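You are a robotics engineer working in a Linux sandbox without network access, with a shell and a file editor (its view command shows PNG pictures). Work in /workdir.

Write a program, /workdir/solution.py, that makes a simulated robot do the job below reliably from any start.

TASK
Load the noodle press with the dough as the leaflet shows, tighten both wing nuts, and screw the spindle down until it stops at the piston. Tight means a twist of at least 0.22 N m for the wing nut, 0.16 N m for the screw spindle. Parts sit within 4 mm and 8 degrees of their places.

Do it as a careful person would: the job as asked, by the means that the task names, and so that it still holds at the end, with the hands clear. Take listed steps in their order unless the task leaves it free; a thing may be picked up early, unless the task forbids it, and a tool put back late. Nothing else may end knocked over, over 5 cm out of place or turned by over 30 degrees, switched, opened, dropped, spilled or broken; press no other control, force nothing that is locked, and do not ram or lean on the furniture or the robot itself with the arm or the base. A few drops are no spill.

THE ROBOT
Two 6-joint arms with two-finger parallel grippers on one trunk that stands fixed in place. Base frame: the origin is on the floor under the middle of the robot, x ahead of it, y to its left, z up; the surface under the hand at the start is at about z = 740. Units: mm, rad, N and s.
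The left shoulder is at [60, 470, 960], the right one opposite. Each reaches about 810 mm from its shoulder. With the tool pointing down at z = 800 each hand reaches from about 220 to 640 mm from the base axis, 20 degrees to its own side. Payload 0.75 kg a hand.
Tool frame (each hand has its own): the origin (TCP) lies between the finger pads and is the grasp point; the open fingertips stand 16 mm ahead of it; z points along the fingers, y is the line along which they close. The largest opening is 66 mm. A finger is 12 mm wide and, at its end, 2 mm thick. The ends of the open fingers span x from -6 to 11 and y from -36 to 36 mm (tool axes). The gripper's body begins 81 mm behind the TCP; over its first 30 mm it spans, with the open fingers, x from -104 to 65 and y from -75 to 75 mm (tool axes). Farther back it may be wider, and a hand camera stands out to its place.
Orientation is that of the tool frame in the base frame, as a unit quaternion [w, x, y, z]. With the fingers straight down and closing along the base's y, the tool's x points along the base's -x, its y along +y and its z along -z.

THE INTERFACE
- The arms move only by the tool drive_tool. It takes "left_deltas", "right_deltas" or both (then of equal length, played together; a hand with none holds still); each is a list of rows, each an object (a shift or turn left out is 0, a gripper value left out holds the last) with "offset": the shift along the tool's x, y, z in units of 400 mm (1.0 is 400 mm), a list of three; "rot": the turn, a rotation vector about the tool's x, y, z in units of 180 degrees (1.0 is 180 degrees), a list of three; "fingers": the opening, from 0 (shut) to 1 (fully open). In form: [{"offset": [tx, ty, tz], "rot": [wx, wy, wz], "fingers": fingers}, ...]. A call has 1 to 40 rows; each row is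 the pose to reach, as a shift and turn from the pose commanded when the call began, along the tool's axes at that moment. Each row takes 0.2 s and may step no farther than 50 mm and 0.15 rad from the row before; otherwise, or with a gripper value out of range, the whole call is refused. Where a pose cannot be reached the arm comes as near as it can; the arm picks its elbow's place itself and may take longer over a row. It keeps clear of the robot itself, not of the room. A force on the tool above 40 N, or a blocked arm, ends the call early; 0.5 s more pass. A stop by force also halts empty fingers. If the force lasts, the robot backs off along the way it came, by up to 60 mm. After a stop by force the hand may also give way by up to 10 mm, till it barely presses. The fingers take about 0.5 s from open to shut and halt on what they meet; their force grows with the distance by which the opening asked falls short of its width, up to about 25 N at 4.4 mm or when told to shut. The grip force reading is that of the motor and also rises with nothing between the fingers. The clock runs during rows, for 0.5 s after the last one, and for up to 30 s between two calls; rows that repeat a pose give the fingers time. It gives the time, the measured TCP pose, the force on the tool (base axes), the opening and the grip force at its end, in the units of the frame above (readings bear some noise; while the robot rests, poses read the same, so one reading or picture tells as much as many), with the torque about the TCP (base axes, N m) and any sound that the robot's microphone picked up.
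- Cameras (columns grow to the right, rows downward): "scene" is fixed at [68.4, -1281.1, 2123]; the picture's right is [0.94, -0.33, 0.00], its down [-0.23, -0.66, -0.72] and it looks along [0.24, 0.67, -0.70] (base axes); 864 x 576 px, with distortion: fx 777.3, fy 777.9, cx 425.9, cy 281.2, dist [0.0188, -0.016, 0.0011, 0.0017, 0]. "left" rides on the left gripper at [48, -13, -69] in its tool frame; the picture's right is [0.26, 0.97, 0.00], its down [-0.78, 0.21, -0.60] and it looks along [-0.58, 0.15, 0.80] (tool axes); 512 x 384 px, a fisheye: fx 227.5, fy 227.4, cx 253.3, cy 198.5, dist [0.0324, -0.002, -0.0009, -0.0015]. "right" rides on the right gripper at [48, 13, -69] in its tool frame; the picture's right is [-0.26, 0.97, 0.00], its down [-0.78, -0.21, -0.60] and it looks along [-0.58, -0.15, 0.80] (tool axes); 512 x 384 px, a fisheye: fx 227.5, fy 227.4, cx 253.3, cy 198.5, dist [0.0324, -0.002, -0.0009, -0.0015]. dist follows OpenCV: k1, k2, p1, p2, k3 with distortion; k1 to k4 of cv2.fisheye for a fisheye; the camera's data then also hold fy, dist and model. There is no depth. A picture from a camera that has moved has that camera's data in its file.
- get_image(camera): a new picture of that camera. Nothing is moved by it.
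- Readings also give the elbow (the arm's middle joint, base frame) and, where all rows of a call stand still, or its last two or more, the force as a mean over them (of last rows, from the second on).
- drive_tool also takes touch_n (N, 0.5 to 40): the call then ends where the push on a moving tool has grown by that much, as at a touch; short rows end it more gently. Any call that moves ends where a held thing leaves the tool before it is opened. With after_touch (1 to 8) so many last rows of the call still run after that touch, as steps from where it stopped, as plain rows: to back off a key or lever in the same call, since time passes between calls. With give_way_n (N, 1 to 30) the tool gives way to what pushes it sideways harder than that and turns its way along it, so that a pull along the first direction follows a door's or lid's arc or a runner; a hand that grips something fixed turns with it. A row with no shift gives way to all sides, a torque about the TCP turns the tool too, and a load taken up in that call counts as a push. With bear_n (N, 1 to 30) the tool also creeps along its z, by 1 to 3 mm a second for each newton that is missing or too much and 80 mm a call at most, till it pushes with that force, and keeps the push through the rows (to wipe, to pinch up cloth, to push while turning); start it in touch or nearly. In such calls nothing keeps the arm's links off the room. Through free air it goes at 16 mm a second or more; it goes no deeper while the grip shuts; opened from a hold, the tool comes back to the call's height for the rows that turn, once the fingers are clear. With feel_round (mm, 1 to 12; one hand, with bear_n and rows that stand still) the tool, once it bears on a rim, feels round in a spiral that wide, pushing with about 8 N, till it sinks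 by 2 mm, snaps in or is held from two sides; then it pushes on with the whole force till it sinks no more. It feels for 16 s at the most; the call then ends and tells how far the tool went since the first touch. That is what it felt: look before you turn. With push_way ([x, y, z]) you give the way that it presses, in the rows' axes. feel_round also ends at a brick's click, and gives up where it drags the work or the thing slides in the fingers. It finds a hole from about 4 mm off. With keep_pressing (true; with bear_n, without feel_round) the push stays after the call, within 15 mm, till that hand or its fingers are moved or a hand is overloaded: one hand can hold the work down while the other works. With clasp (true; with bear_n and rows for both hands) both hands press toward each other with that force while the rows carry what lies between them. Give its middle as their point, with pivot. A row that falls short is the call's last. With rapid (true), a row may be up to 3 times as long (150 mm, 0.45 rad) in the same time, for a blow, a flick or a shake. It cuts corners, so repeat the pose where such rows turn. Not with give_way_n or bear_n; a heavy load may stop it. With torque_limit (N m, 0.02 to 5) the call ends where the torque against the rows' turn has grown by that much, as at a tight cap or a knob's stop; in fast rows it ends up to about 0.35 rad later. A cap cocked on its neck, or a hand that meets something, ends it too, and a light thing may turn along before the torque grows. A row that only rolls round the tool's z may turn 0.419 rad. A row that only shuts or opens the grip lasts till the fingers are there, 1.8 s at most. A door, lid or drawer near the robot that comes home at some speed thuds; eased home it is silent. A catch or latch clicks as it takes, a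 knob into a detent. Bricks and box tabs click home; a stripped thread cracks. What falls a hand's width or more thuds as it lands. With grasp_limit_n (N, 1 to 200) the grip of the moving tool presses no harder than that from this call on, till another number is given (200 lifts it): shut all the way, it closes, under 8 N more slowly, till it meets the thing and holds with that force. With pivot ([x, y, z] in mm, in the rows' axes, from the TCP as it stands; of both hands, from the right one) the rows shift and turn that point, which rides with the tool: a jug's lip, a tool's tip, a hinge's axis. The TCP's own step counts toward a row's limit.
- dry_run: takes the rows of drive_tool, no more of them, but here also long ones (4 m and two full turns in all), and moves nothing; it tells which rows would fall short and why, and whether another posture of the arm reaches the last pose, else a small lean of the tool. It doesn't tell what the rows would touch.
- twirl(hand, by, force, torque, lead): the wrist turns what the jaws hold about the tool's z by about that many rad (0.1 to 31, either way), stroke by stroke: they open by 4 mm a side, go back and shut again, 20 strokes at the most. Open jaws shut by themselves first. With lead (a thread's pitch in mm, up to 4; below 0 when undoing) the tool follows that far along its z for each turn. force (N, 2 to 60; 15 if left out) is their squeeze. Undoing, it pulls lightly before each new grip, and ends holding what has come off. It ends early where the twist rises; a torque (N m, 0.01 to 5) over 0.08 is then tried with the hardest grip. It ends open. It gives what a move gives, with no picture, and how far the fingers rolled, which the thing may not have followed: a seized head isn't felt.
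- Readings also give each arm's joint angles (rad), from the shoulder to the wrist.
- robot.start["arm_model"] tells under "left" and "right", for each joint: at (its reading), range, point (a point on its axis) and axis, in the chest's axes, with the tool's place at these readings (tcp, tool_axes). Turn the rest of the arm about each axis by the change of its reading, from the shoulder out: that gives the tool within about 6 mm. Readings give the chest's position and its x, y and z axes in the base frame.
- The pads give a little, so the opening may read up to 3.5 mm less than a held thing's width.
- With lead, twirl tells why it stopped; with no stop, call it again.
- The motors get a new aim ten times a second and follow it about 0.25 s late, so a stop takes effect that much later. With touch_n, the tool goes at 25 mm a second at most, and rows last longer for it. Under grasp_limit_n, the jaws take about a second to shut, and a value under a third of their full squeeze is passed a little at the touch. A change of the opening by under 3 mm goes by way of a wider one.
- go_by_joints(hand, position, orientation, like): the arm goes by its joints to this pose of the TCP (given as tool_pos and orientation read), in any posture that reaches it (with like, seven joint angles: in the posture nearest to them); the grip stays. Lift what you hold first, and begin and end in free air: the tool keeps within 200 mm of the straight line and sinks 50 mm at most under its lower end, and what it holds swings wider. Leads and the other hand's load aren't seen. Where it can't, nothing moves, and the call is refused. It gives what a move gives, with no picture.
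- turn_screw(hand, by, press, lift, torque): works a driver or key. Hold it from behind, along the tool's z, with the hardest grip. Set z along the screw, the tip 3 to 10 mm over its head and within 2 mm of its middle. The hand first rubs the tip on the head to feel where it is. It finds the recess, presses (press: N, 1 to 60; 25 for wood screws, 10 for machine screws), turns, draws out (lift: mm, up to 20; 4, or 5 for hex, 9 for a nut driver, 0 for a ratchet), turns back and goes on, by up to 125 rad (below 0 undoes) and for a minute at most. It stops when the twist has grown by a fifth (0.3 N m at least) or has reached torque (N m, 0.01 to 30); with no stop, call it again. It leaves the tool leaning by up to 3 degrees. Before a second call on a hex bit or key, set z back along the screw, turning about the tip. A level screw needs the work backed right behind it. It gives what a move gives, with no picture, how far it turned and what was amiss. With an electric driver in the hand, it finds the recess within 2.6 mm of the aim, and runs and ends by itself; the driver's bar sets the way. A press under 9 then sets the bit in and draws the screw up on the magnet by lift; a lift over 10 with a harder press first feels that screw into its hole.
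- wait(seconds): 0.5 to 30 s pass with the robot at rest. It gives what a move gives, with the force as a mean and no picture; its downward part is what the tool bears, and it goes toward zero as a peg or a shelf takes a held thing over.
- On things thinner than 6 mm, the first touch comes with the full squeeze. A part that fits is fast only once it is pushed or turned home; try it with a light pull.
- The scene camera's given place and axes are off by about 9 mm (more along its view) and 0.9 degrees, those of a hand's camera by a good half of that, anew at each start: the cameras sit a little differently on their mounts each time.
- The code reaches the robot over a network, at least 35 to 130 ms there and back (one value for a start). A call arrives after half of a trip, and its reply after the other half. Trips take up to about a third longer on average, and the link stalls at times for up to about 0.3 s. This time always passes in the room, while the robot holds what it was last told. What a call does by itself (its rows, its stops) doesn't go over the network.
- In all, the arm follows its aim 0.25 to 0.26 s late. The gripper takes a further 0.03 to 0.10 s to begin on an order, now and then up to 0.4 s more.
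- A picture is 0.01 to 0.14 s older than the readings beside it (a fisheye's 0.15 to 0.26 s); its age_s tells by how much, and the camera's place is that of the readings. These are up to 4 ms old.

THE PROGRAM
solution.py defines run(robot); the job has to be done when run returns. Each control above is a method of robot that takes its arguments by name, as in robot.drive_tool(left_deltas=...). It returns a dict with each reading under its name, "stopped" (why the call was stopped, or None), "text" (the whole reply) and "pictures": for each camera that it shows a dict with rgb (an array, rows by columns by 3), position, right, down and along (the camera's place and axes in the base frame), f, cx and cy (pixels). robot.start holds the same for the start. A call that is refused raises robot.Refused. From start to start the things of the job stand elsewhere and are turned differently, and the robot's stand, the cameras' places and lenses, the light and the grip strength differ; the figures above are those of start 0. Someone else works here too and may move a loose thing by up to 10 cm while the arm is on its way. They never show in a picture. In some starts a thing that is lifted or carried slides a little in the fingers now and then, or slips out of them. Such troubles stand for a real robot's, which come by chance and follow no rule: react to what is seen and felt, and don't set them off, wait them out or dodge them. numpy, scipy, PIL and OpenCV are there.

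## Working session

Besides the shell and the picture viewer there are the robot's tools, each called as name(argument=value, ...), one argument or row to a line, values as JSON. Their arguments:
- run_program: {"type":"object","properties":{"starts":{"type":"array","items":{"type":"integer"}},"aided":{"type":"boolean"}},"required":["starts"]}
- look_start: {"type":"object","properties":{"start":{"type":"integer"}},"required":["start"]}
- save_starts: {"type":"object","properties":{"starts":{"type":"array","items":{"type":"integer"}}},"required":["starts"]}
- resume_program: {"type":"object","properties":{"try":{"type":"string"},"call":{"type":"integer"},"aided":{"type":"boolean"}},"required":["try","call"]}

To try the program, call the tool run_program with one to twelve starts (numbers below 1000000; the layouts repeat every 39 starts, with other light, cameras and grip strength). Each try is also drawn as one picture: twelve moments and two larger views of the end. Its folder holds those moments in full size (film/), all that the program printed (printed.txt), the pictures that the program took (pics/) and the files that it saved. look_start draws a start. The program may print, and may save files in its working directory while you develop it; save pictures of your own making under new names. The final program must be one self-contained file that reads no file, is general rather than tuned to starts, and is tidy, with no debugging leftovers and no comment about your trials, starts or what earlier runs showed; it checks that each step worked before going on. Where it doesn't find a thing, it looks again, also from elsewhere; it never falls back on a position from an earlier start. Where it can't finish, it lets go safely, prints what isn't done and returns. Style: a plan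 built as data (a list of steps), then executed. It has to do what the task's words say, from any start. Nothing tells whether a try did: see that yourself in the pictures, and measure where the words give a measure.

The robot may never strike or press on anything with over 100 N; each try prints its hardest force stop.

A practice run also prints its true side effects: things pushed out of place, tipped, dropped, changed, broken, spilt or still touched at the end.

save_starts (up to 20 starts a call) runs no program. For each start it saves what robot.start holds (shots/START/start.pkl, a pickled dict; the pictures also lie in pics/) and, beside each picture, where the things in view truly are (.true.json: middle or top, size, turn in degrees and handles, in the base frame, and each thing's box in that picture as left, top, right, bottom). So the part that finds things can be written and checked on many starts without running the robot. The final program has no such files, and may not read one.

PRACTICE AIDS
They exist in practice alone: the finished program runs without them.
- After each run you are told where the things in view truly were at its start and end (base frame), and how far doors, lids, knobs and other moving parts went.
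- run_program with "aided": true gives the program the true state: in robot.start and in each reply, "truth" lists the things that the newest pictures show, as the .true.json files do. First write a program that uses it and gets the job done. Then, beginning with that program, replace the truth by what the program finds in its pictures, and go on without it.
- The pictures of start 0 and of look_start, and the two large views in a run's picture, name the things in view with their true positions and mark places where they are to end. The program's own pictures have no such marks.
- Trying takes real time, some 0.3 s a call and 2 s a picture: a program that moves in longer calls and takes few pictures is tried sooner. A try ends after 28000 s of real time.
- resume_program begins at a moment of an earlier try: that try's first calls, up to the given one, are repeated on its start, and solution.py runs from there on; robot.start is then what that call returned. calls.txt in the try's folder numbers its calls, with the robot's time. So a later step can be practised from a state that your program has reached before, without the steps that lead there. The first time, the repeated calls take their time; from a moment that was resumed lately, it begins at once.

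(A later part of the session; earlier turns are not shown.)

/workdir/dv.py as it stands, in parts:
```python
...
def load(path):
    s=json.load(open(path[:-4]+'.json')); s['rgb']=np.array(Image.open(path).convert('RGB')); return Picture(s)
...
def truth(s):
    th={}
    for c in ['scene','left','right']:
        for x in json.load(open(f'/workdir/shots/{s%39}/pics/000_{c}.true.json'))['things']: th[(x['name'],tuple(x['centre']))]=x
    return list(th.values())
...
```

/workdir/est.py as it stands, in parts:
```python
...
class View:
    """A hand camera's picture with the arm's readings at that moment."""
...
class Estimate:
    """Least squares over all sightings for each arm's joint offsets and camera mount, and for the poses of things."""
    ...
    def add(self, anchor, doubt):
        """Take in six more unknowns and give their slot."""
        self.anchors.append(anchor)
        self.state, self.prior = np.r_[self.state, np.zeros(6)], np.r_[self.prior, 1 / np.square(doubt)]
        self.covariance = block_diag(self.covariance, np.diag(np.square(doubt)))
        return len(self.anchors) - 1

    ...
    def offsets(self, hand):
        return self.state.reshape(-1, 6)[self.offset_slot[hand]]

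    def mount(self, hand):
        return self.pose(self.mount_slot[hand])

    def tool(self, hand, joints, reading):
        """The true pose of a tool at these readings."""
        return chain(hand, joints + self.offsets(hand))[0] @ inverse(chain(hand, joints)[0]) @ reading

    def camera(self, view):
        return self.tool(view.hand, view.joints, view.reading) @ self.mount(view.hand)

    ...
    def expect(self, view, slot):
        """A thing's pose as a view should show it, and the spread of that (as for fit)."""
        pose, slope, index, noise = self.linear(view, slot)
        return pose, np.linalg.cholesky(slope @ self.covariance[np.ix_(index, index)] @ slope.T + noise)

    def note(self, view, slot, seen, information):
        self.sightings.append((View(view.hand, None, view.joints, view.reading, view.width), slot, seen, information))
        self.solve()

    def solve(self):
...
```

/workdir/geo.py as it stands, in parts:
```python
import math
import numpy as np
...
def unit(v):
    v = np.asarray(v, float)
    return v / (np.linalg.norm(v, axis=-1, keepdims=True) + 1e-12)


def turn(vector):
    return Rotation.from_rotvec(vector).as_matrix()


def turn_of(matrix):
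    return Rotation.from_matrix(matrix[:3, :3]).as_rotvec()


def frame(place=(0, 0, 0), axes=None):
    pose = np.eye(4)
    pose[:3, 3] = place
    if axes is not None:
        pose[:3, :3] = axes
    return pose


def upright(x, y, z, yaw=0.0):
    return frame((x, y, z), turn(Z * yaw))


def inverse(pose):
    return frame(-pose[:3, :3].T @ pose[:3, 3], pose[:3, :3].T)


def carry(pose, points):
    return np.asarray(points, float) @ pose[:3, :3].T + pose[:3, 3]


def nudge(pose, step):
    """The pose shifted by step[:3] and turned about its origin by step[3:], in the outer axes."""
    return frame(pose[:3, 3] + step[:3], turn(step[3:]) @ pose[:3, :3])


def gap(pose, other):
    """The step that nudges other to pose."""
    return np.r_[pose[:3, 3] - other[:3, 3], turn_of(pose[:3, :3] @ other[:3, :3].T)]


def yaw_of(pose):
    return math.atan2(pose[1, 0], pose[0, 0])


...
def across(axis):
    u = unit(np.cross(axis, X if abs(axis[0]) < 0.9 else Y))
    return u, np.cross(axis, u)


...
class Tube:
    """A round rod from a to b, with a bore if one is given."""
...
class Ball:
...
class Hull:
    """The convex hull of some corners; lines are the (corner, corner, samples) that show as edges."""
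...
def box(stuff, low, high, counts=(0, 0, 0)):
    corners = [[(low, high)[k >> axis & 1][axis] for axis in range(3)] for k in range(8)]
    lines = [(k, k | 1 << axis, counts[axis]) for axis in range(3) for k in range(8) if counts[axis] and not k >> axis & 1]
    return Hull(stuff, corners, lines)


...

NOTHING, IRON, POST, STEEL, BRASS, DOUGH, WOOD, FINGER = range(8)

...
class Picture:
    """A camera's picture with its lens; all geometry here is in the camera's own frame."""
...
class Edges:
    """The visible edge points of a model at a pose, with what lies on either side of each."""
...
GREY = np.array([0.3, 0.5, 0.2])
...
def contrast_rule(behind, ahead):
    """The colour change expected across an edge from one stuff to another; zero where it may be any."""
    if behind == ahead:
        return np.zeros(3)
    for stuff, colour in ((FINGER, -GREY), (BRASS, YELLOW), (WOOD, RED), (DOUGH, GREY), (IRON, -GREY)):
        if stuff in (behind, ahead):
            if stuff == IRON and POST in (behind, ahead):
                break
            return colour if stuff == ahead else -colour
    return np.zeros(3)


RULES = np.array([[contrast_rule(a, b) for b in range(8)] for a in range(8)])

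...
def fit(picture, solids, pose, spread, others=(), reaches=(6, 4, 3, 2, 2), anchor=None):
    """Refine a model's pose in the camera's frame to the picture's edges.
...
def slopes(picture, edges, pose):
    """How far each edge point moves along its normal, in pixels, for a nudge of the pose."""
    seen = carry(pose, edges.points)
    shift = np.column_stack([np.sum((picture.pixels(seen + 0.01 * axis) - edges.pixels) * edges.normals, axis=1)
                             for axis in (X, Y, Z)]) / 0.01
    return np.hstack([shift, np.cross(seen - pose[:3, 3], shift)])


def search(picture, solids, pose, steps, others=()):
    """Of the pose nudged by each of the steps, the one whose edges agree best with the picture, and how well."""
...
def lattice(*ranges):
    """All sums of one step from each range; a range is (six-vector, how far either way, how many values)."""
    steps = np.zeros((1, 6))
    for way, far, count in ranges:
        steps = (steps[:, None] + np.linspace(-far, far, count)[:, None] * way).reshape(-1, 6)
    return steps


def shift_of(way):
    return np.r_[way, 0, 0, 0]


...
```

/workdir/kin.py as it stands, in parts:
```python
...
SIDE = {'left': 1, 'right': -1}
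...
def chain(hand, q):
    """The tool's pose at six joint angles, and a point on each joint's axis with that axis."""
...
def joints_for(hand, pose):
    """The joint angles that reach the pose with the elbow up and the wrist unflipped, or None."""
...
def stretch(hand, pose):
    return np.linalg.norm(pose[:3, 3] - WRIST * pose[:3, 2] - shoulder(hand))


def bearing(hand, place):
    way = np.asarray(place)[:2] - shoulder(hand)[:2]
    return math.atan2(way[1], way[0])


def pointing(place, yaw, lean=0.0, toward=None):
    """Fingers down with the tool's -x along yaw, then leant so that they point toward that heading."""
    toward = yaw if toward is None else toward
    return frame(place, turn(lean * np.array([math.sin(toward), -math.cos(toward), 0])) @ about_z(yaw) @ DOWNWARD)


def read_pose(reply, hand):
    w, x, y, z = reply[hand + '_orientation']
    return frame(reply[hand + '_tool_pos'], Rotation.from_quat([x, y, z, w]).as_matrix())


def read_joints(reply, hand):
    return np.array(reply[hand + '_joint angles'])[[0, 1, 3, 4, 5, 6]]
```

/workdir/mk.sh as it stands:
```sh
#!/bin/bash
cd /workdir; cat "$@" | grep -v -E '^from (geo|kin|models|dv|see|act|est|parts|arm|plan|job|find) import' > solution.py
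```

View /workdir/tmp/m.png

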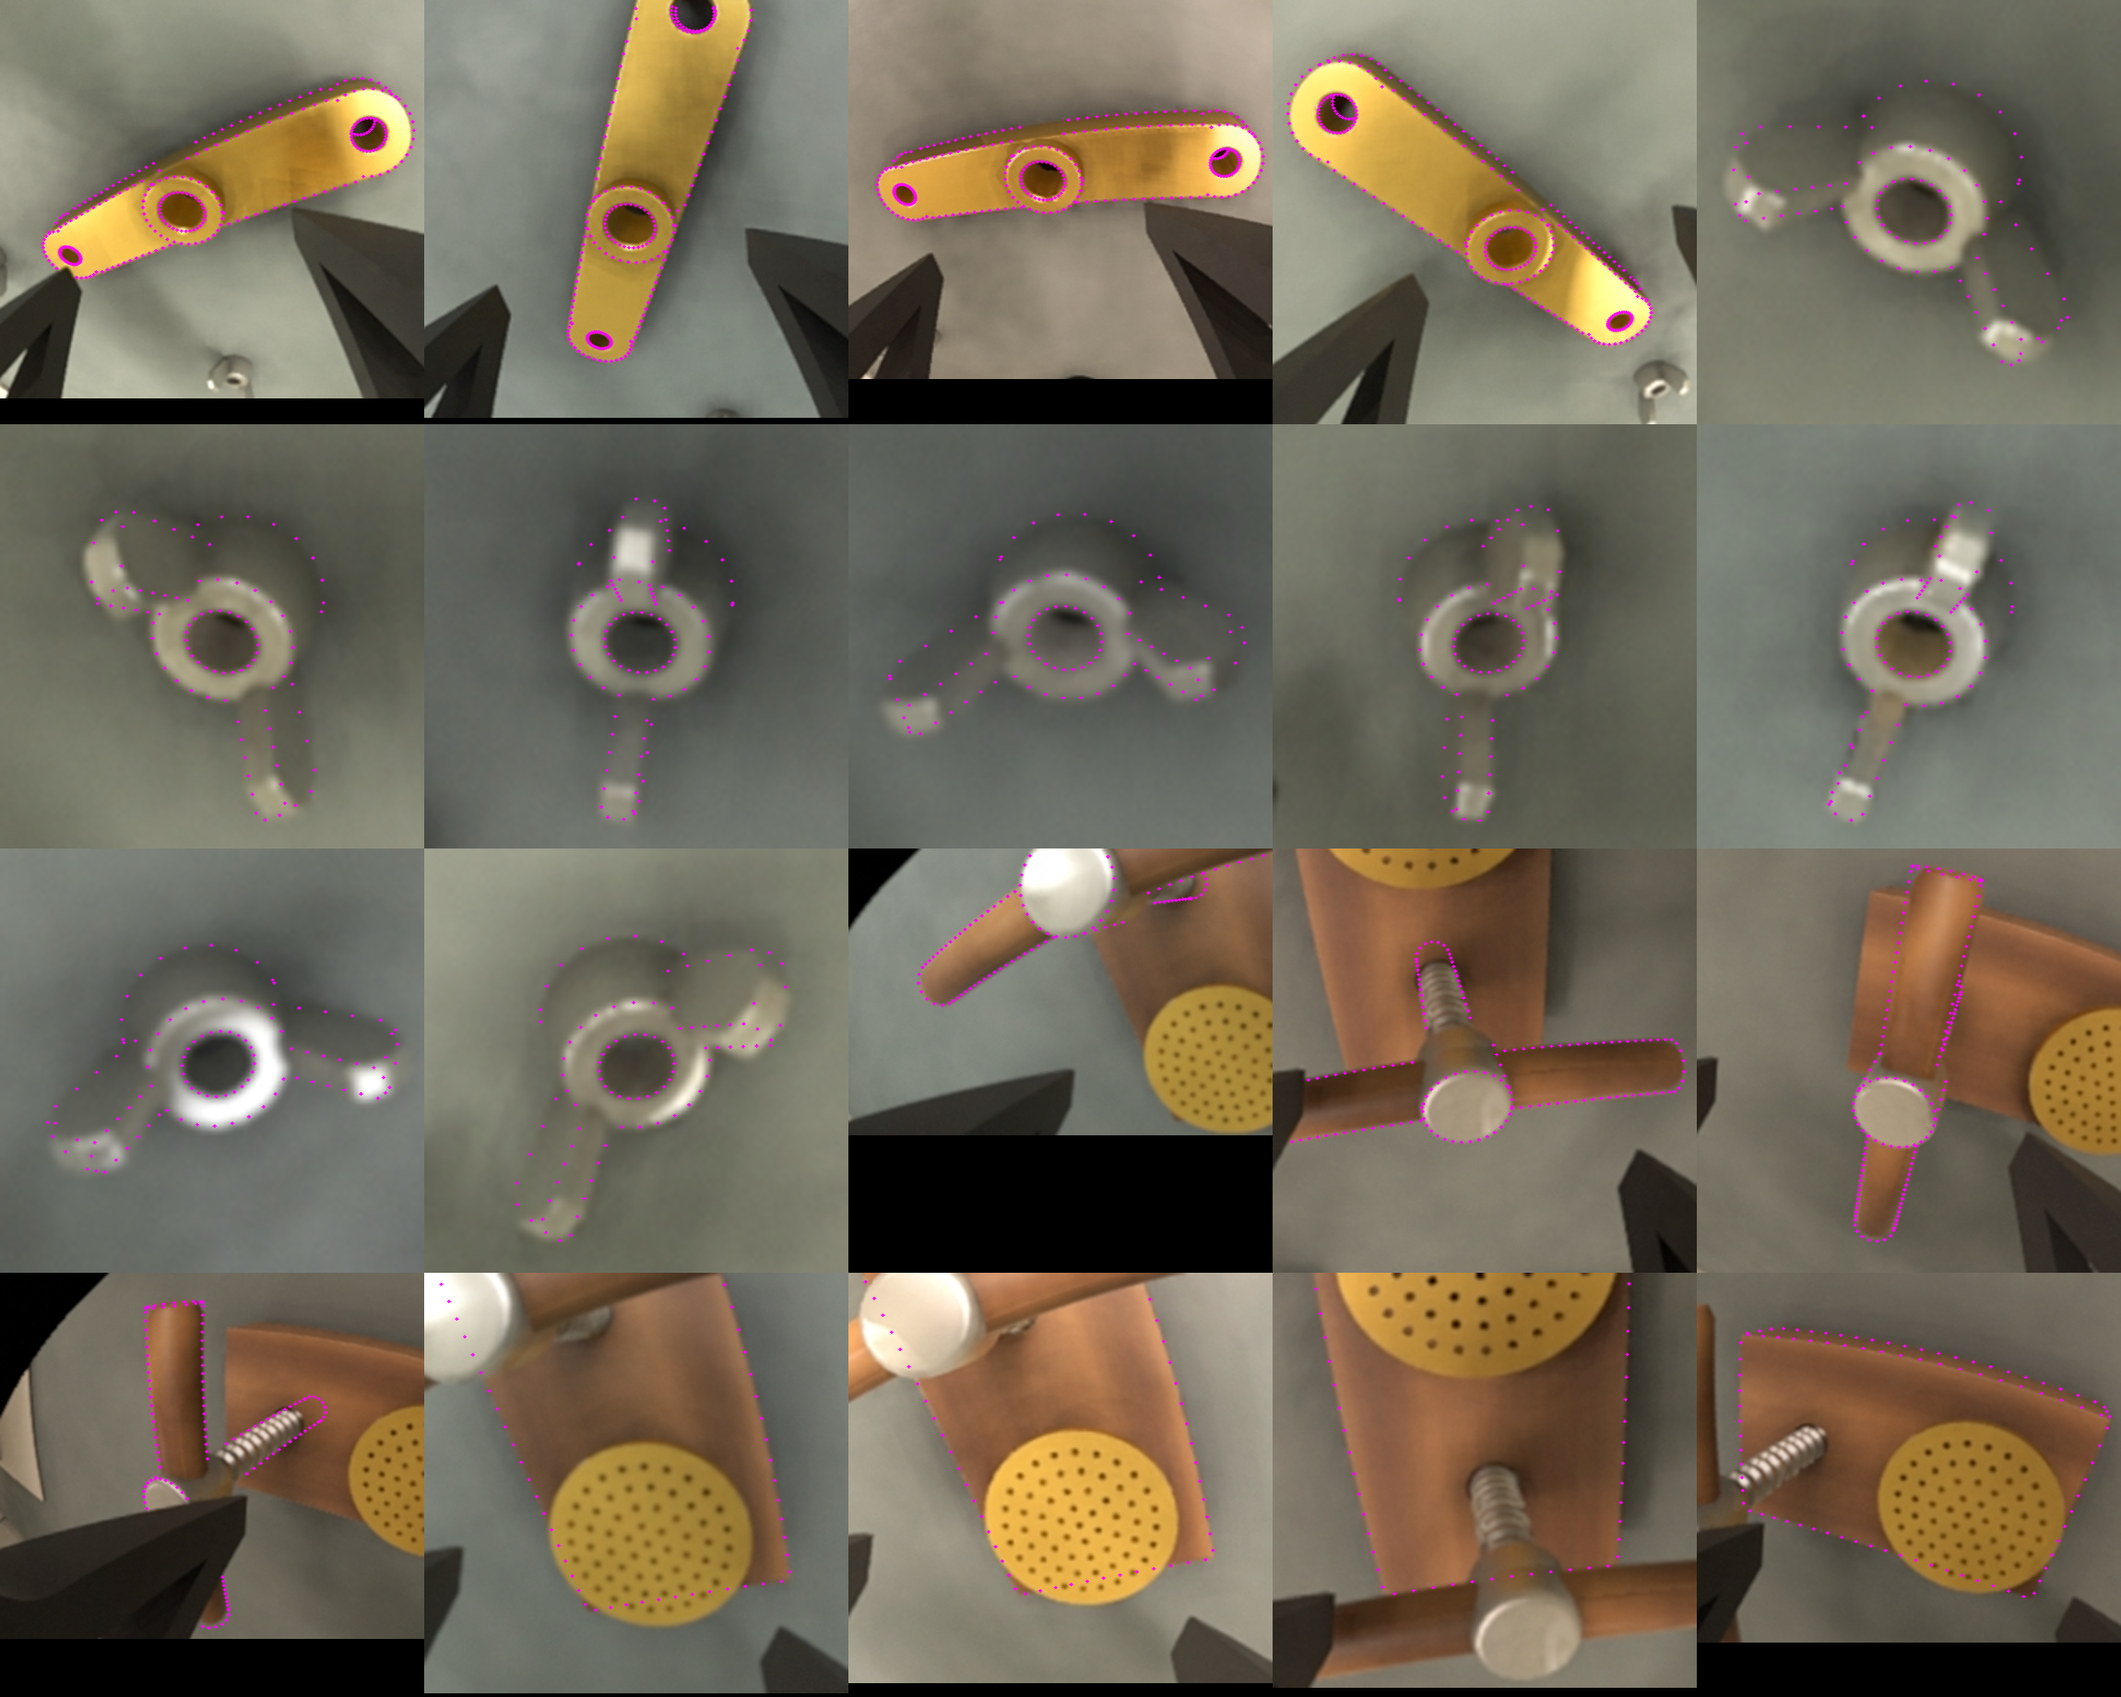

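```bash
cd /workdir && python3 - <<'E'
s=open('geo.py').read()
s=s.replace("NOTHING, IRON, POST, STEEL, BRASS, DOUGH, WOOD, FINGER = range(8)","NOTHING, IRON, POST, STEEL, BRASS, DOUGH, WOOD, FINGER, SHINE = range(9)")
s=s.replace("(DOUGH, GREY), (IRON, -GREY))","(DOUGH, GREY), (SHINE, GREY), (IRON, -GREY))")
s=s.replace("for b in range(8)] for a in range(8)]","for b in range(9)] for a in range(9)]")
s+='''

def hunt(picture, solids, pose, spread, others=(), budget=9000):
    """Search three standard deviations round a pose, along the ways that show most in the picture; then fit."""
    edges = Edges(picture, solids, pose, others)
    if len(edges.points) < 12:
        return pose, 0.0, np.zeros((6, 6))
    _, sizes, ways = np.linalg.svd(slopes(picture, edges, pose) @ spread / math.sqrt(len(edges.points)), full_matrices=False)
    halves, best = np.floor(2.0 * sizes + 0.3), pose
    while halves.any():
        used = halves.copy()
        while np.prod(2 * used + 1) > budget:
            used = np.floor(used * 0.9)
        steps = lattice(*[(spread @ way, 1.5 * half / size, int(2 * count + 1))
                          for way, size, half, count in zip(ways, sizes, halves, used) if count])
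        best, _ = search(picture, solids, best, steps, others)
        halves = np.where(used < halves, np.ceil(halves / (used + 1)), 0) if np.any(used < halves) else 0 * halves
    return fit(picture, solids, best, 3 * spread, others, (4, 3, 2, 2), pose)
'''
open('geo.py','w').write(s)
E
cat > parts.py <<'E'
from geo import *


# ---------------------------------------------------------------- shapes, each with its origin under its middle

STUD_SPACING, LEDGE, RING_TOP, SHOULDER, STUD_TOP = 58.0, 84.0, 97.1, 181.0, 208.0


def stand_shape():
    solids = [Tube(IRON, (0, 0, LEDGE), (0, 0, RING_TOP), 39.56, 27.77, rims=(1,), count=(60, 3)),
              Tube(IRON, (0, 0, 77.7), (0, 0, LEDGE), 39.56, 21.5, count=(60, 2))]
    for k in (-1, 1):
        y = k * STUD_SPACING
        solids += [Tube(POST, (0, y, 94.6), (0, y, SHOULDER), 6.95, rims=(1,), count=(16, 16)),
                   Tube(STEEL, (0, y, SHOULDER), (0, y, STUD_TOP), 3.6, rims=(1,), count=(12, 8)),
                   box(IRON, (-10.5, k * 36, 82.2), (10.5, k * 67.3, 94.6), (4, 6, 2))]
    for k in range(3):
        out = turn(Z * k * 2 * math.pi / 3) @ X
        knee = out * 59.9 + Z * 74.7
        solids += [Ball(IRON, out * 96.7 + Z * 6.8, 14.5), Ball(IRON, knee, 7.1, 0),
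                   Tube(IRON, out * 36 + Z * 84.3, knee, 7.1, rims=(), count=(8, 5)),
                   Tube(IRON, knee, out * 96.7 + Z * 13.9, 7.1, rims=(), count=(8, 18))]
    return solids


def bar_shape():
    solids = [Tube(BRASS, (0, 0, 0), (0, 0, 18.6), 12.35, 7.1, rims=(1,), count=(32, 2))]
    for k in (-1, 1):
        solids += [Tube(BRASS, (k * STUD_SPACING, 0, 0), (k * STUD_SPACING, 0, 12.6), 12.86, 4.84, count=(32, 2)),
                   box(BRASS, (k * 7.2, -12.86, 0), (k * 52, 12.86, 12.6), (14, 0, 0))]
    return solids


def nut_shape():
    solids = [Tube(SHINE, (0, 0, 11.7), (0, 0, 11.9), 7.8, 4.0, rims=(1,), count=(24, 0)),
              Tube(STEEL, (0, 0, 0), (0, 0, 11.7), 7.8, 4.0, rims=(), count=(8, 0))]
    for k in (-1, 1):
        outline = ((7.5, 4), (7.5, 13), (13, 23.4), (17, 23.4), (19, 17))
        solids += [Hull(STEEL, [(k * x, y, z) for y in (-1.8, 1.8) for x, z in outline]),
                   box(SHINE, (k * 13.2, -1.9, 23.5), (k * 17, 1.9, 23.8), (2, 2, 0))]
    return solids


def spindle_shape():
    return [Tube(STEEL, (0, 0, 0), (0, 0, 68), 6.0, rims=(0,), count=(16, 16)),
            Tube(STEEL, (0, 0, 68), (0, 0, 89.6), 9.2, rims=(1,), count=(30, 5)),
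            *(Tube(WOOD, (k * 9, 0, 81), (k * 50, 0, 81), 6.4, rims=(1,), count=(16, 20)) for k in (-1, 1))]


def fingers_shape(width):
    solids = []
    for k in (-1, 1):
        corners = [(-0.9, -0.14, 15.3), (9.05, -0.14, 15.3), (-0.9, 1.36, 15.3), (9.05, 1.36, 15.3),
                   (-23.1, 6, -45), (21.55, 6, -45), (-23.1, 22, -45), (21.55, 27.4, -45)]
        inner = width / 2
        solids += [Hull(FINGER, [(x, k * (inner + y), z) for x, y, z in corners], [(0, 1, 8), (0, 4, 30), (3, 7, 30), (1, 3, 1)]),
                   Tube(FINGER, (17.6, k * (inner + 7.1), -50.3), (17.6, k * (inner + 25.4), -50.3), 10.25, count=(40, 10)),
                   box(FINGER, (-22, k * (inner + 8), -85), (22, k * (inner + 24), -52))]
    return solids


SHAPES = {
    'stand': stand_shape(),
    'disc': [Tube(BRASS, (0, 0, 0), (0, 0, 4), 26.5, count=(60, 2))],
    'barrel': [Tube(BRASS, (0, 0, 0), (0, 0, 69.8), 26.8, 24.95, count=(60, 16))],
    'dough': [Tube(DOUGH, (0, 0, 0), (0, 0, 40.2), 22.1, count=(50, 12))],
    'piston': [Tube(BRASS, (0, 0, 0), (0, 0, 7), 24.1, count=(60, 2)),
               Tube(BRASS, (0, 0, 7), (0, 0, 42.9), 8.9, rims=(1,), count=(24, 10))],
    'bar': bar_shape(),
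    'nut': nut_shape(),
    'spindle': spindle_shape(),
    'block': [box(WOOD, (-60.3, -35.3, 0), (60.3, 35.3, 22), (20, 12, 3))],
}
E
cat > proto.py <<'E'
from geo import *
from kin import *
from est import *
from parts import *
import pickle, os, time
np.set_printoptions(precision=2, suppress=True, linewidth=200)
DEG=np.array([1,1,1,57.3,57.3,57.3]); R=math.radians
NAMES={'noodle disc':'disc','press barrel':'barrel','rice dough roll':'dough','piston':'piston','bridge bar':'bar','wing nut':'nut','screw spindle':'spindle','parts block':'block','press stand':'stand'}
def true_pose(t):
    c=t['centre']
    if t['name']=='press stand':
        y=math.radians(t['yaw']+90); return upright(c[0]-24*math.cos(y),c[1]-24*math.sin(y),740,y)
    return upright(c[0],c[1],t['foot_top_z'][0],math.radians(t['yaw']))
BAND=np.array([[-4,0,-14,-3,0,-7],[4,22,0,3,6,7]])/1000.
class P:
    def __init__(s,robot):
        s.r=robot; s.last=robot.start; s.log=[('start',{},robot.start)]; s.n=0; s.loud=True
        s.cmd={h:read_pose(s.last,h) for h in SIDE}; s.band={h:BAND.copy() for h in SIDE}; s.slot={}; s.held={}
    def keep(s,name):
        d={k:v for k,v in s.__dict__.items() if k not in('r','log')}; pickle.dump(d,open(name+'.pkl','wb')); print('CHECKPOINT',name,'call',s.n)
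    def save(s): pickle.dump(s.log,open('log.pkl','wb'))
    def call(s,name,**kw):
        r=getattr(s.r,name)(**kw); s.n+=1
        if 'left_tool_pos' in r: s.last=r
        s.log.append((name,kw,dict(r,cmd=dict(s.cmd)))); return r
    def pose(s,h): return s.E.tool(h,read_joints(s.last,h),read_pose(s.last,h))
    def at(s,n): return s.E.pose(s.slot[n])
    def show(s,h,tag=''):
        r=s.last
        if s.loud: print(f"  #{s.n} {tag}{h[0]} t={r['time']} at {s.pose(h)[:3,3] if hasattr(s,'E') else ''} lag {gap(read_pose(r,h),s.cmd[h])*DEG} F {r[h+'_force']} T {r[h+'_wrist_torque']} w {r[h+'_grip_width']} gf {r[h+'_finger_force']} {r['stopped'] or ''} {r.get('sound','')}")
    def extra(s):
        t=[l for l in s.last['text'].split('\n') if not l.startswith(('left_','right_','chest','time','truth','left joints','right joints'))]
        print('   text:',t)
    def rows(s,h,poses,g=None,**kw):
        T0=s.cmd[h]; rows=[]; q0=read_joints(s.last,h)
        for k,T in enumerate(poses):
            D=inverse(T0)@T; row=dict(offset=list(D[:3,3]/400),rot=list(turn_of(D)/math.pi))
            if g is not None: row['fingers']=float(g if np.isscalar(g) else g[k])
            rows.append(row)
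        s.cmd[h]=poses[-1]
        r=s.call('drive_tool',**{h+'_deltas':rows},**kw)
        s.show(h)
        if r['stopped'] or any(k!='grasp_limit_n' for k in kw): s.extra()
        return r
    def tocmd(s,h,T):
        return chain(h,joints_for(h,T)-s.E.offsets(h))[0] if hasattr(s,'E') else T
    def line(s,h,C,g=None,step=30,astep=.12,hold=0,**kw):
        T0=s.cmd[h]; d=gap(C,T0)
        n=int(max(1,math.ceil(np.linalg.norm(d[:3])/step),math.ceil(np.linalg.norm(d[3:])/astep)))
        return s.rows(h,[nudge(T0,d*k/n) for k in list(range(1,n+1))+[n]*hold],g,**kw)
    def by(s,h,v,**kw): return s.line(h,nudge(s.cmd[h],np.r_[v,0,0,0]),**kw)
    def jmove(s,h,T,g=None,hold=1):
        q0=joints_for(h,s.cmd[h]);q1=joints_for(h,s.tocmd(h,T))
        for n in range(1,80):
            Q=[chain(h,q0+(q1-q0)*k/n)[0] for k in range(n+1)]
            G=np.array([gap(a,b) for a,b in zip(Q,Q[1:])])
            if np.linalg.norm(G[:,:3],axis=1).max()<40 and np.linalg.norm(G[:,3:],axis=1).max()<.145: break
        Q=Q[1:]+Q[-1:]*hold
        while Q: s.rows(h,Q[:40],g); Q=Q[40:]
    def aim(s,h,T,point=np.zeros(3),fine=False):
        """command that should bring the tool to T, allowing for each joint's play"""
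        cur=s.pose(h); q=joints_for(h,read_pose(s.last,h)); c=joints_for(h,s.cmd[h])
        if fine:
            _,pts,ax=chain(h,q+s.E.offsets(h)); p=carry(cur,point)
            J=np.hstack([np.cross(ax,p-pts),ax]).T; e=np.r_[carry(T,point)-p,gap(T,cur)[3:]]
            W=np.array([1,1,.35,22,22,30]); D=np.array([110,150,110,25,25,15])
            d=np.linalg.solve((J.T*W**2)@J+np.diag(D**2.),J.T@(W**2*e))
            stay=np.abs(d)<np.array([.002,.0025,.0025,.001,.001,.004])
            D=np.where(stay,1e5,D); d=np.linalg.solve((J.T*W**2)@J+np.diag(D**2.),J.T@(W**2*e))
        else:
            d=joints_for(h,T)-joints_for(h,cur); stay=np.abs(d)<.002
        b=s.band[h]; new=np.where(stay,c,q+d-np.where(d>0,b[0],b[1]))
        return chain(h,new)[0],q,np.where(stay,0,d),new
    def go(s,h,T,point=np.zeros(3),fine=False,**kw):
        C,q,d,c=s.aim(h,T,point,fine); r=s.line(h,C,**kw)
        q1=joints_for(h,read_pose(s.last,h)); b=s.band[h]
        if not r['stopped']:
          for j in range(6):
            if d[j]==0: continue
            k=int(d[j]<0); b[k,j]+=.6*(q1[j]-c[j]-b[k,j])
        return r
    def settle(s,h,T,point=np.zeros(3),tol=.6,ztol=1.5,n=8):
        loud=s.loud; s.loud=False; hist=[]
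        for k in range(n+1):
            cur=s.pose(h); e=carry(T,point)-carry(cur,point); a=np.linalg.norm(gap(T,cur)[3:]); hist.append((round(float(np.hypot(*e[:2])),1),round(float(e[2]),1),round(a*57.3,1)))
            if (np.hypot(*e[:2])<tol and abs(e[2])<ztol and a<.025) or k==n: break
            s.go(h,T,point,fine=np.linalg.norm(e)<4 and a<.025)
        s.loud=loud; print('  settle',' '.join(f'{a}/{b}/{c}' for a,b,c in hist))
    def grip(s,h,w,**kw): return s.rows(h,[s.cmd[h]]*2,w/66,**kw)
    def view(s,h):
        r=s.call('get_image',camera=h); s.truth=r.get('truth')
        return View(h,Picture(r['pictures'][h]),read_joints(s.last,h),read_pose(s.last,h),s.last[h+'_grip_width'])
    def tell(s,*names):
        for t in s.truth or []:
            if NAMES.get(t['name']) in names: print('   TRUE',t['name'],t['centre'],t['yaw'],'tilt',t['tilt'],t['foot_top_z'])
    def others(s,v,name):
        cam=inverse(s.E.camera(v)); o=[(fingers_shape(v.width),inverse(s.E.mount(v.hand)))]
        for n in s.slot:
            if n==name: continue
            if v.hand in s.held and s.held[v.hand][0]==n: o.append((SHAPES[n.rstrip('12')],inverse(s.E.mount(v.hand))@s.held[v.hand][1]))
            else: o.append((SHAPES[n.rstrip('12')],cam@s.at(n)))
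        return o
    def sight(s,v,name,least=.35):
        T,sp=s.E.expect(v,s.slot[name])
        T2,sh,I=hunt(v.picture,SHAPES[name.rstrip('12')],T,sp,s.others(v,name))
        if sh>least: s.E.note(v,s.slot[name],T2,I)
        print('  sight',name,round(sh,2),gap(T2,T)*DEG,'->',s.at(name)[:3,3],round(yaw_of(s.at(name))*57.3,1))
        return inverse(v.picture.told*0+np.eye(4))@s.E.mount(v.hand)@T2
    def loosen(s,name,doubt=(2,2,.2,.002,.002,.02),pose=None):
        s.slot[name]=s.E.add(s.at(name) if pose is None else pose,doubt)
    def inhand(s,v,doubt=(1.5,.7,1.5,.02,.04,.02)):
        name,G=s.held[v.hand]; M=s.E.mount(v.hand); Rm=M[:3,:3].T
        T2,sh,I=hunt(v.picture,SHAPES[name.rstrip('12')],inverse(M)@G,block_diag(Rm,Rm)@np.diag(doubt),s.others(v,name))
        print('  inhand',name,round(sh,2),gap(M@T2,G)*DEG)
        if sh>.3: s.held[v.hand]=(name,M@T2)
    def begin(s,truth):
        M={}
        for h in SIDE:
            pic=Picture(s.r.start['pictures'][h]); T=inverse(pic.told)@read_pose(s.last,h); F=fingers_shape(s.last[h+'_grip_width'])
            Tb,m=search(pic,F,T,lattice((shift_of(X),14,15),(shift_of(Y),12,13),(shift_of(Z),16,9)))
            T,sh,_=fit(pic,F,Tb,np.diag([5,5,5,.005,.005,.005]),anchor=T,reaches=(8,6,4,3,2,2)); M[h]=inverse(T); print(h,'mount',sh,M[h][:3,3])
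        for h in SIDE: s.jmove(h,park(h))
        s.E=Estimate(M)
        for t in truth:
            n=NAMES.get(t['name'])
            if n=='nut': n='nut2' if 'nut1' in s.slot else 'nut1'
            if n: s.slot[n]=s.E.add(true_pose(t),[.6,.6,.3,.001,.001,.01])
        c=s.at('stand')[:3,3]
        for h in SIDE:
            for da,dist,z,lean in ((0,60,1050,.25),(.5,30,1060,.4),(-.5,100,1030,.2)):
                b=bearing(h,c); T=pointing(np.r_[c[:2]-dist*np.array([math.cos(b+da),math.sin(b+da)]),z],b+da*1.5,lean,b)
                while stretch(h,T)>590: T[:2,3]-=10*np.array([math.cos(b),math.sin(b)])
                s.jmove(h,T); s.sight(s.view(h),'stand')
            s.jmove(h,park(h))
        print('offsets',[s.E.offsets(h)*57.3 for h in SIDE])
    def pick(s,h,name,grasp,opening,force=200,up=60):
        """grasp(pose of thing)->tool pose"""
        T=grasp(s.at(name)); s.jmove(h,lifted(T,130),opening/66); s.go(h,lifted(T,45),hold=1)
        s.sight(s.view(h),name); T=grasp(s.at(name))
        s.go(h,lifted(T,25)); s.settle(h,lifted(T,20),tol=1.2,ztol=3); s.go(h,lifted(T,4),step=10); s.settle(h,T,tol=1,ztol=1)
        G=inverse(s.pose(h))@s.at(name); s.grip(h,0,grasp_limit_n=force); G[1,3]=0; s.held[h]=(name,G)
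        s.by(h,Z*30,step=10); s.by(h,Z*up,hold=1); s.inhand(s.view(h)); s.tell(name.rstrip('12'))
        print('  held at',(s.pose(h)@s.held[h][1])[:3,3],turn_of(s.pose(h)@s.held[h][1])*57.3)
    def carry_to(s,h,goal,above=25,high=1060):
        """goal()->pose of the held thing"""
        T=goal()@inverse(s.held[h][1]); cur=s.pose(h)
        s.go(h,lifted(cur,max(0,T[2,3]+above+20-cur[2,3]))) ; s.jmove(h,lifted(T,above+20)); s.go(h,lifted(T,above),hold=1)
    def line_up(s,h,goal,above,ref='stand'):
        v=s.view(h); s.inhand(v,(.7,.4,.7,.01,.02,.01)); s.sight(v,ref)
        G=s.held[h][1]; T=lifted(goal()@inverse(G),above); s.go(h,lifted(T,3)); s.settle(h,T,G[:3,3]); return T
def lifted(T,z): return nudge(T,np.r_[0,0,z,0,0,0])
def park(h): return pointing((330,SIDE[h]*400,1020),0)
def tip_at(place,yaw,lean,toward,ahead=8):
    """tool pose with the pad's point (4,0,ahead) over the place and the lowest tip corner at its height"""
    T=pointing((0,0,0),yaw,lean,toward); p=T[:3,:3]@[4,0,ahead]
    low=min((T[:3,:3]@[x,0,15.3])[2] for x in (-1,9)); T[:3,3]=np.array(place)-[p[0],p[1],low]; return T
def resume(robot,path):
    d=P(robot); d.__dict__.update(pickle.load(open(path,'rb'))); return d
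E
cat > mke.sh <<'E'
#!/bin/bash
# mke.sh START : experiment build with that layout's truth embedded
cd /workdir; python3 -c "
from dv import truth
print('TRUTH=',[{k:t[k] for k in ('name','centre','yaw','foot_top_z')} for t in truth($1)])" > tmp/truth.py
./mk.sh geo.py kin.py est.py parts.py proto.py tmp/truth.py exp.py
E
chmod +x mke.sh
cat > exp.py <<'E'
def run(robot):
    d=P(robot); d.loud=False
    try:
        print(os.getcwd(), os.path.exists('/workdir/geo.py'))
        d.begin(TRUTH); d.keep('cal'); d.loud=True
        h='left'
        d.pick(h,'disc',lambda O:tip_at(O[:3,3]+Z*0.5,R(-25),R(10),R(-25),13),66); d.keep('disc_held')
    finally: d.save()
E
./mke.sh 8
```

```text
(no output)
```

run_program(
  starts=[8],
  aided=true,
)

```text
start 8: the program crashed; ended at 30 s after 16 calls; force stops 0; side effects: none; picture: runs/009_start8/film.png
truly, at the start (base frame, mm): noodle disc middle [523.0, 286.0, 782.0], turned 63.0 degrees; press barrel middle [438.0, 491.0, 775.0], turned 98.0 degrees; rice dough roll middle [304.0, 146.0, 762.0], turned -131.0 degrees; piston middle [277.0, 12.0, 762.0], turned -149.0 degrees; bridge bar middle [370.0, -188.0, 750.0], turned -177.0 degrees; wing nut middle [475.0, -69.0, 752.0], turned 38.0 degrees; wing nut middle [527.0, -277.0, 752.0], turned 167.0 degrees; screw spindle middle [496.0, 233.0, 786.0], turned -27.0 degrees; press stand middle [444.0, 70.0, 844.0], turned -90.0 degrees; parts block middle [510.0, 260.0, 760.0], turned -117.0 degrees; leaflet middle [699.0, -178.0, 873.0], turned -86.0 degrees; steel saucer middle [320.0, 390.0, 745.0], turned 90.0 degrees
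truly, at the end (base frame, mm): noodle disc middle [523.0, 286.0, 782.0], turned 63.0 degrees; press barrel middle [438.0, 491.0, 775.0], turned 98.0 degrees; rice dough roll middle [304.0, 146.0, 762.0], turned -131.0 degrees; piston middle [277.0, 12.0, 762.0], turned -149.0 degrees; bridge bar middle [370.0, -188.0, 750.0], turned -177.0 degrees; wing nut middle [475.0, -69.0, 752.0], turned 38.0 degrees; wing nut middle [527.0, -277.0, 752.0], turned 167.0 degrees; screw spindle middle [496.0, 233.0, 786.0], turned -27.0 degrees; steel saucer middle [320.0, 390.0, 745.0], turned 90.0 degrees; parts block middle [510.0, 260.0, 760.0], turned -117.0 degrees; press stand middle [444.0, 70.0, 844.0], turned -90.0 degrees
/workdir/runs/009_start8 True
left mount 0.7301785513433061 [ 41.9  -15.84 -66.47]
right mount 0.7068832020217957 [ 50.72   8.87 -75.37]
  sight stand 0.75 [-26.3   -0.53  -2.03  -0.11  -2.06  -3.95] -> [419.87  70.2  739.97] -0.1
  sight stand 0.78 [ 1.89  0.51 -0.28 -0.23  0.36 -0.16] -> [419.84  70.21 739.97] 0.0
  sight stand 0.78 [-0.34 -0.12  0.18 -0.2  -0.17 -0.  ] -> [419.83  70.23 739.97] -0.1
  sight stand 0.75 [ 20.19 -12.73 -13.35   2.52   5.69   0.36] -> [419.83  70.13 739.96] 0.1
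  sight stand 0.74 [-0.47 -0.61  0.58 -0.03 -0.06 -0.17] -> [419.8   70.08 739.95] 0.1
  sight stand 0.78 [-0.37 -1.39 -0.79  0.36 -0.11  0.09] -> [419.79  70.07 739.95] 0.1
offsets [array([ 1.26,  0.75, -1.05, -4.28,  1.05,  0.15]), array([ 2.49,  0.46, -0.29, -5.8 , -1.01,  5.47])]
Traceback (most recent call last):
  File "solution.py", line 802, in run
    d.begin(TRUTH); d.keep('cal'); d.loud=True
                    ~~~~~~^^^^^^^
  File "solution.py", line 658, in keep
    d={k:v for k,v in s.__dict__.items() if k not in('r','log')}; pickle.dump(d,open(name+'.pkl','wb')); print('CHECKPOINT',name,'call',s.n)
                                                                  ~~~~~~~~~~~^^^^^^^^^^^^^^^^^^^^^^^^^^
_pickle.PicklingError: Can't pickle <class '<run_path>.Estimate'>: import of module '<run_path>' failed
```

```bash
cd /workdir && python3 - <<'E'
s=open('proto.py').read()
s=s.replace("pickle.dump(d,open(name+'.pkl','wb')); print('CHECK","Pk(open(name+'.pkl','wb')).dump(d); print('CHECK")
s=s.replace("d.__dict__.update(pickle.load(open(path,'rb')))","d.__dict__.update(Un(open('/workdir/runs/'+path+'.pkl','rb')).load())")
s=s.replace("class P:","""class Pk(pickle.Pickler):
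    def persistent_id(s,o): return o.__name__ if isinstance(o,type) and globals().get(o.__name__) is o and o.__module__==Pk.__module__ else None
class Un(pickle.Unpickler):
    def persistent_load(s,n): return globals()[n]
class P:""")
open('proto.py','w').write(s)
E
./mke.sh 8
```

```text
(no output)
```

run_program(
  starts=[8],
  aided=true,
)

```text
start 8: the program ran to its end; ended at 47 s after 35 calls; force stops 0; side effects: press die is still touched; picture: runs/010_start8/film.png
truly, at the start (base frame, mm): noodle disc middle [523.0, 286.0, 782.0], turned 63.0 degrees; press barrel middle [438.0, 491.0, 775.0], turned 98.0 degrees; rice dough roll middle [304.0, 146.0, 762.0], turned -131.0 degrees; piston middle [277.0, 12.0, 762.0], turned -149.0 degrees; bridge bar middle [370.0, -188.0, 750.0], turned -177.0 degrees; wing nut middle [475.0, -69.0, 752.0], turned 38.0 degrees; wing nut middle [527.0, -277.0, 752.0], turned 167.0 degrees; screw spindle middle [496.0, 233.0, 786.0], turned -27.0 degrees; press stand middle [444.0, 70.0, 844.0], turned -90.0 degrees; parts block middle [510.0, 260.0, 760.0], turned -117.0 degrees; leaflet middle [699.0, -178.0, 873.0], turned -86.0 degrees; steel saucer middle [320.0, 390.0, 745.0], turned 90.0 degrees
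truly, at the end (base frame, mm): noodle disc middle [523.0, 288.0, 866.0], turned 63.0 degrees; press barrel middle [438.0, 491.0, 775.0], turned 98.0 degrees; rice dough roll middle [304.0, 146.0, 762.0], turned -131.0 degrees; piston middle [277.0, 12.0, 762.0], turned -149.0 degrees; bridge bar middle [370.0, -188.0, 750.0], turned -177.0 degrees; wing nut middle [475.0, -69.0, 752.0], turned 38.0 degrees; wing nut middle [527.0, -277.0, 752.0], turned 167.0 degrees; screw spindle middle [496.0, 231.0, 786.0], turned -23.0 degrees; parts block middle [510.0, 260.0, 760.0], turned -117.0 degrees; press stand middle [444.0, 70.0, 844.0], turned -90.0 degrees; steel saucer middle [320.0, 390.0, 745.0], turned 90.0 degrees
/workdir/runs/010_start8 True
left mount 0.7301785513433061 [ 41.9  -15.84 -66.47]
right mount 0.7068832020217957 [ 50.72   8.87 -75.37]
  sight stand 0.76 [-25.31  -0.53  -1.42  -0.1   -1.88  -3.99] -> [419.88  70.18 739.97] -0.1
  sight stand 0.8 [ 1.61 -0.14 -1.33 -0.04  0.28 -0.11] -> [419.86  70.21 739.97] -0.2
  sight stand 0.79 [-0.91  0.59  0.02 -0.38 -0.2   0.02] -> [419.84  70.23 739.97] -0.1
  sight stand 0.76 [ 20.95 -12.87 -13.07   2.48   5.81   0.36] -> [419.84  70.11 739.96] 0.0
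  sight stand 0.75 [-0.64 -0.63 -0.48  0.07 -0.04 -0.17] -> [419.8   70.08 739.95] -0.0
  sight stand 0.78 [-2.15 -2.63 -1.07  0.56 -0.22  0.02] -> [419.8   70.03 739.95] 0.2
offsets [array([ 1.3 ,  0.73, -1.05, -4.32,  1.09,  0.17]), array([ 2.51,  0.45, -0.32, -5.94, -1.03,  5.44])]
CHECKPOINT cal call 16
  #17 l t=31.3 at [522.64 288.09 928.53] lag [-1.83  2.73  1.48 -0.34  0.81  0.71] F [-6.6, 2.8, -0.8] T [0.0, 0.08, 0.08] w 66.1 gf 0.0  
  #18 l t=32.6 at [523.61 283.94 844.44] lag [ 3.19 -1.42  6.37 -0.79 -0.17  0.55] F [2.0, -0.2, 2.0] T [-0.02, 0.08, 0.05] w 66.1 gf 0.0  
  sight disc 0.92 [ 2.32  0.28  1.11 -0.   -0.21  0.13] -> [523.28 286.51 779.95] 63.0
  #20 l t=33.5 at [522.46 283.82 822.84] lag [ 0.09 -6.47  6.09 -0.95 -0.26 -0.02] F [0.4, -1.2, 1.7] T [0.02, 0.07, 0.07] w 66.1 gf 0.1  
  settle 3.1/-5.8/0.4 2.2/1.4/0.4 0.9/1.1/0.5
  #23 l t=36.2 at [524.4  286.17 801.11] lag [ 1.35 -5.79  6.05 -1.13 -0.34 -0.09] F [1.7, -1.3, 1.7] T [0.06, 0.08, 0.0] w 66.1 gf 0.1  
  settle 0.5/-4.0/0.4 1.9/2.1/0.6 2.5/2.2/0.9 1.3/1.9/0.7 0.6/2.4/0.5 0.8/2.6/0.1 1.0/2.7/0.2 0.7/2.5/0.5 0.3/1.2/0.3
  #32 l t=44.1 at [525.53 285.26 797.18] lag [-2.64 -0.02 -9.32 -0.24  1.3   0.33] F [6.0, -2.2, -0.1] T [0.02, 0.05, -0.03] w 51.8 gf 33.0  
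  #33 l t=45.3 at [522.12 287.12 822.98] lag [ -6.44   1.08 -13.72   0.     1.83   0.09] F [-0.5, -0.6, -3.8] T [-0.05, -0.08, 0.0] w 51.8 gf 32.8  
  #34 l t=46.5 at [524.45 287.85 881.35] lag [ -4.74   0.38 -15.72  -0.1    1.97   0.19] F [-0.1, 0.3, -3.8] T [-0.05, -0.02, -0.05] w 51.8 gf 32.7  
  inhand disc 0.77 [ 0.32 -0.37  1.28  0.4  -0.72 -0.07]
   TRUE noodle disc [523.0, 288.0, 866.0] 63.0 tilt 1 [864.0, 869.0]
  held at [522.88 288.33 864.09] [-0.21 -0.19 63.74]
CHECKPOINT disc_held call 35
```

```bash
cd /workdir && cat >> parts.py <<'E'


# ---------------------------------------------------------------- room to move

def hand_shape(hand, width):
    """The gripper with its camera and the wrist behind it, as convex solids in the tool's frame."""
    y = -13 * SIDE[hand]
    solids = [solid for solid in fingers_shape(width) if isinstance(solid, Hull)]
    solids += [box(FINGER, (-27, k * (width / 2 + 7), -80), (28, k * (width / 2 + 27), -41)) for k in (-1, 1)]
    return solids + [box(FINGER, low, high) for low, high in (
        ((-25, -75, -105), (25, 75, -76)), ((25, y - 15, -98), (66, y + 15, -72)),
        ((-38, -38, -235), (38, 38, -85)), ((-113, -25, -145), (-35, 25, -97)))]


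def skin(solids, pitch=5.0):
    """Points all over the surface of some solids."""
    points = []
    for solid in solids:
        if isinstance(solid, Tube):
            u, v = across(solid.axis)
            angles = np.linspace(0, 2 * math.pi, max(8, int(2 * math.pi * solid.radius / pitch)), endpoint=False)[:, None]
            ring = solid.radius * (np.cos(angles) * u + np.sin(angles) * v)
            points += [ring + centre for centre in np.linspace(solid.a, solid.b, int(solid.length / pitch) + 2)]
        elif isinstance(solid, Ball):
            points.append(solid.centre + solid.radius * unit(lattice(*[(shift_of(way), 1, 4) for way in (X, Y, Z)])[:, :3]))
        else:
            points += [np.linspace(a, b, int(np.linalg.norm(a - b) / pitch) + 2)
                       for a, b in itertools.combinations(solid.corners, 2)]
    points = np.vstack(points)
    return points[np.unique(np.round(points / (0.4 * pitch)), axis=0, return_index=True)[1]]


def clearance(solids, pose, points):
    """How near any of the points comes to the convex solids at that pose; below zero inside them."""
    points = carry(inverse(pose), points)
    points = points[(points[:, 2] < 45) & (np.abs(points[:, 1]) < 105) & (np.abs(points[:, 0] + 25) < 120)]
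    return min([30.0] + [(points @ s.faces[:, :3].T + s.faces[:, 3]).max(axis=1).min() for s in solids if len(points)])


SKINS = {kind: skin(solids) for kind, solids in SHAPES.items()}
E
sed -i 's/^import math$/import itertools\nimport math/' geo.py; sed -i 's/^from geo import \*$/from geo import *\nfrom kin import */' parts.py
cat >> proto.py <<'E'
def obstacles(d,*skip): return np.vstack([carry(d.at(n),SKINS[n.rstrip('12')]) for n in d.slot if n not in skip])
def okay(h,T,far=597):
    q=joints_for(h,T); return q is not None and stretch(h,T)<far and abs(q[5])<2.9 and q[4]>.25 and q[4]<2.1 and abs(q[3])<2.9
def room(h,w,T,pts,ups=(0,15,35,60)):
    H=hand_shape(h,w); return min(clearance(H,lifted(T,z),pts) for z in ups)
def best_spin(d,h,w,G,base,skip,spins=range(-180,180,5),up=50):
    pts=obstacles(d,*skip); out=[]
    for a in spins:
        T=base@upright(0,0,0,R(a))@inverse(G)
        if okay(h,T) and okay(h,lifted(T,up),603): out.append((round(room(h,w,T,pts),1),a,round(stretch(h,T))))
    out.sort(reverse=True); print('  spins',out[:4]); return R(out[0][1])
def best_grasp(d,h,name,height,ahead,w_open,w_free,goal,yaws=None,spins=range(-180,180,10),need=4,up=50):
    O=d.at(name); p1=obstacles(d,name); 
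    for lean in range(0,70,5):
        res=[]
        for flip in (0,180):
            picks=[]
            for a in (yaws if yaws is not None else range(-180,180,10)):
                a=R(a)+yaw_of(O); T=tip_at(O[:3,3]+Z*height,a+R(flip),R(lean),a,ahead)
                if okay(h,T) and okay(h,lifted(T,110),603): picks.append((min(room(h,w_open,T,p1),12)-stretch(h,T)/500+1,a,T))
            if not picks: continue
            c,a,T=max(picks,key=lambda p:p[0]); G=inverse(T)@O; places=[]
            for b in spins:
                U=goal@upright(0,0,0,R(b))@inverse(G)
                if okay(h,U) and okay(h,lifted(U,up),603): places.append((room(h,w_free,U,p1),b))
            if places: res.append((min(c,max(places)[0]),a,flip,max(places)[1]))
        if res and max(res)[0]>need:
            c,a,flip,b=max(res); print('  grasp',name,'lean',lean,'flip',flip,'head',round(a*57.3),'spin',b,'room',round(c,1))
            return (lambda O:tip_at(O[:3,3]+Z*height,a+R(flip),R(lean),a,ahead)),R(b)
E
cat > exp.py <<'E'
def run(robot):
    d=resume(robot,'010_start8/disc_held')
    try:
        h='left'; G=d.held[h][1]
        a=best_spin(d,h,58,G,lifted(d.at('stand'),RING_TOP),['disc'])
        goal=lambda: d.at('stand')@upright(0,0,RING_TOP,a)
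        d.carry_to(h,goal,130); d.go(h,lifted(goal()@inverse(G),30),step=15,hold=1)
        d.line_up(h,goal,8); T=d.line_up(h,goal,1); d.view(h); d.tell('disc','stand')
        print((d.pose(h)@d.held[h][1])[:3,3]); d.keep('disc_over')
        d.grip(h,58); d.view(h); d.tell('disc','stand')
        d.by(h,Z*30,step=8); d.by(h,Z*110); d.view(h); d.tell('disc','stand'); d.held.pop(h); d.keep('disc_in')
    finally: d.save()
E
./mke.sh 8; cat runs/010_start8/calls.txt | tail -3
```

```text
33 45.3 s drive_tool
34 46.5 s drive_tool
35 46.5 s get_image
```

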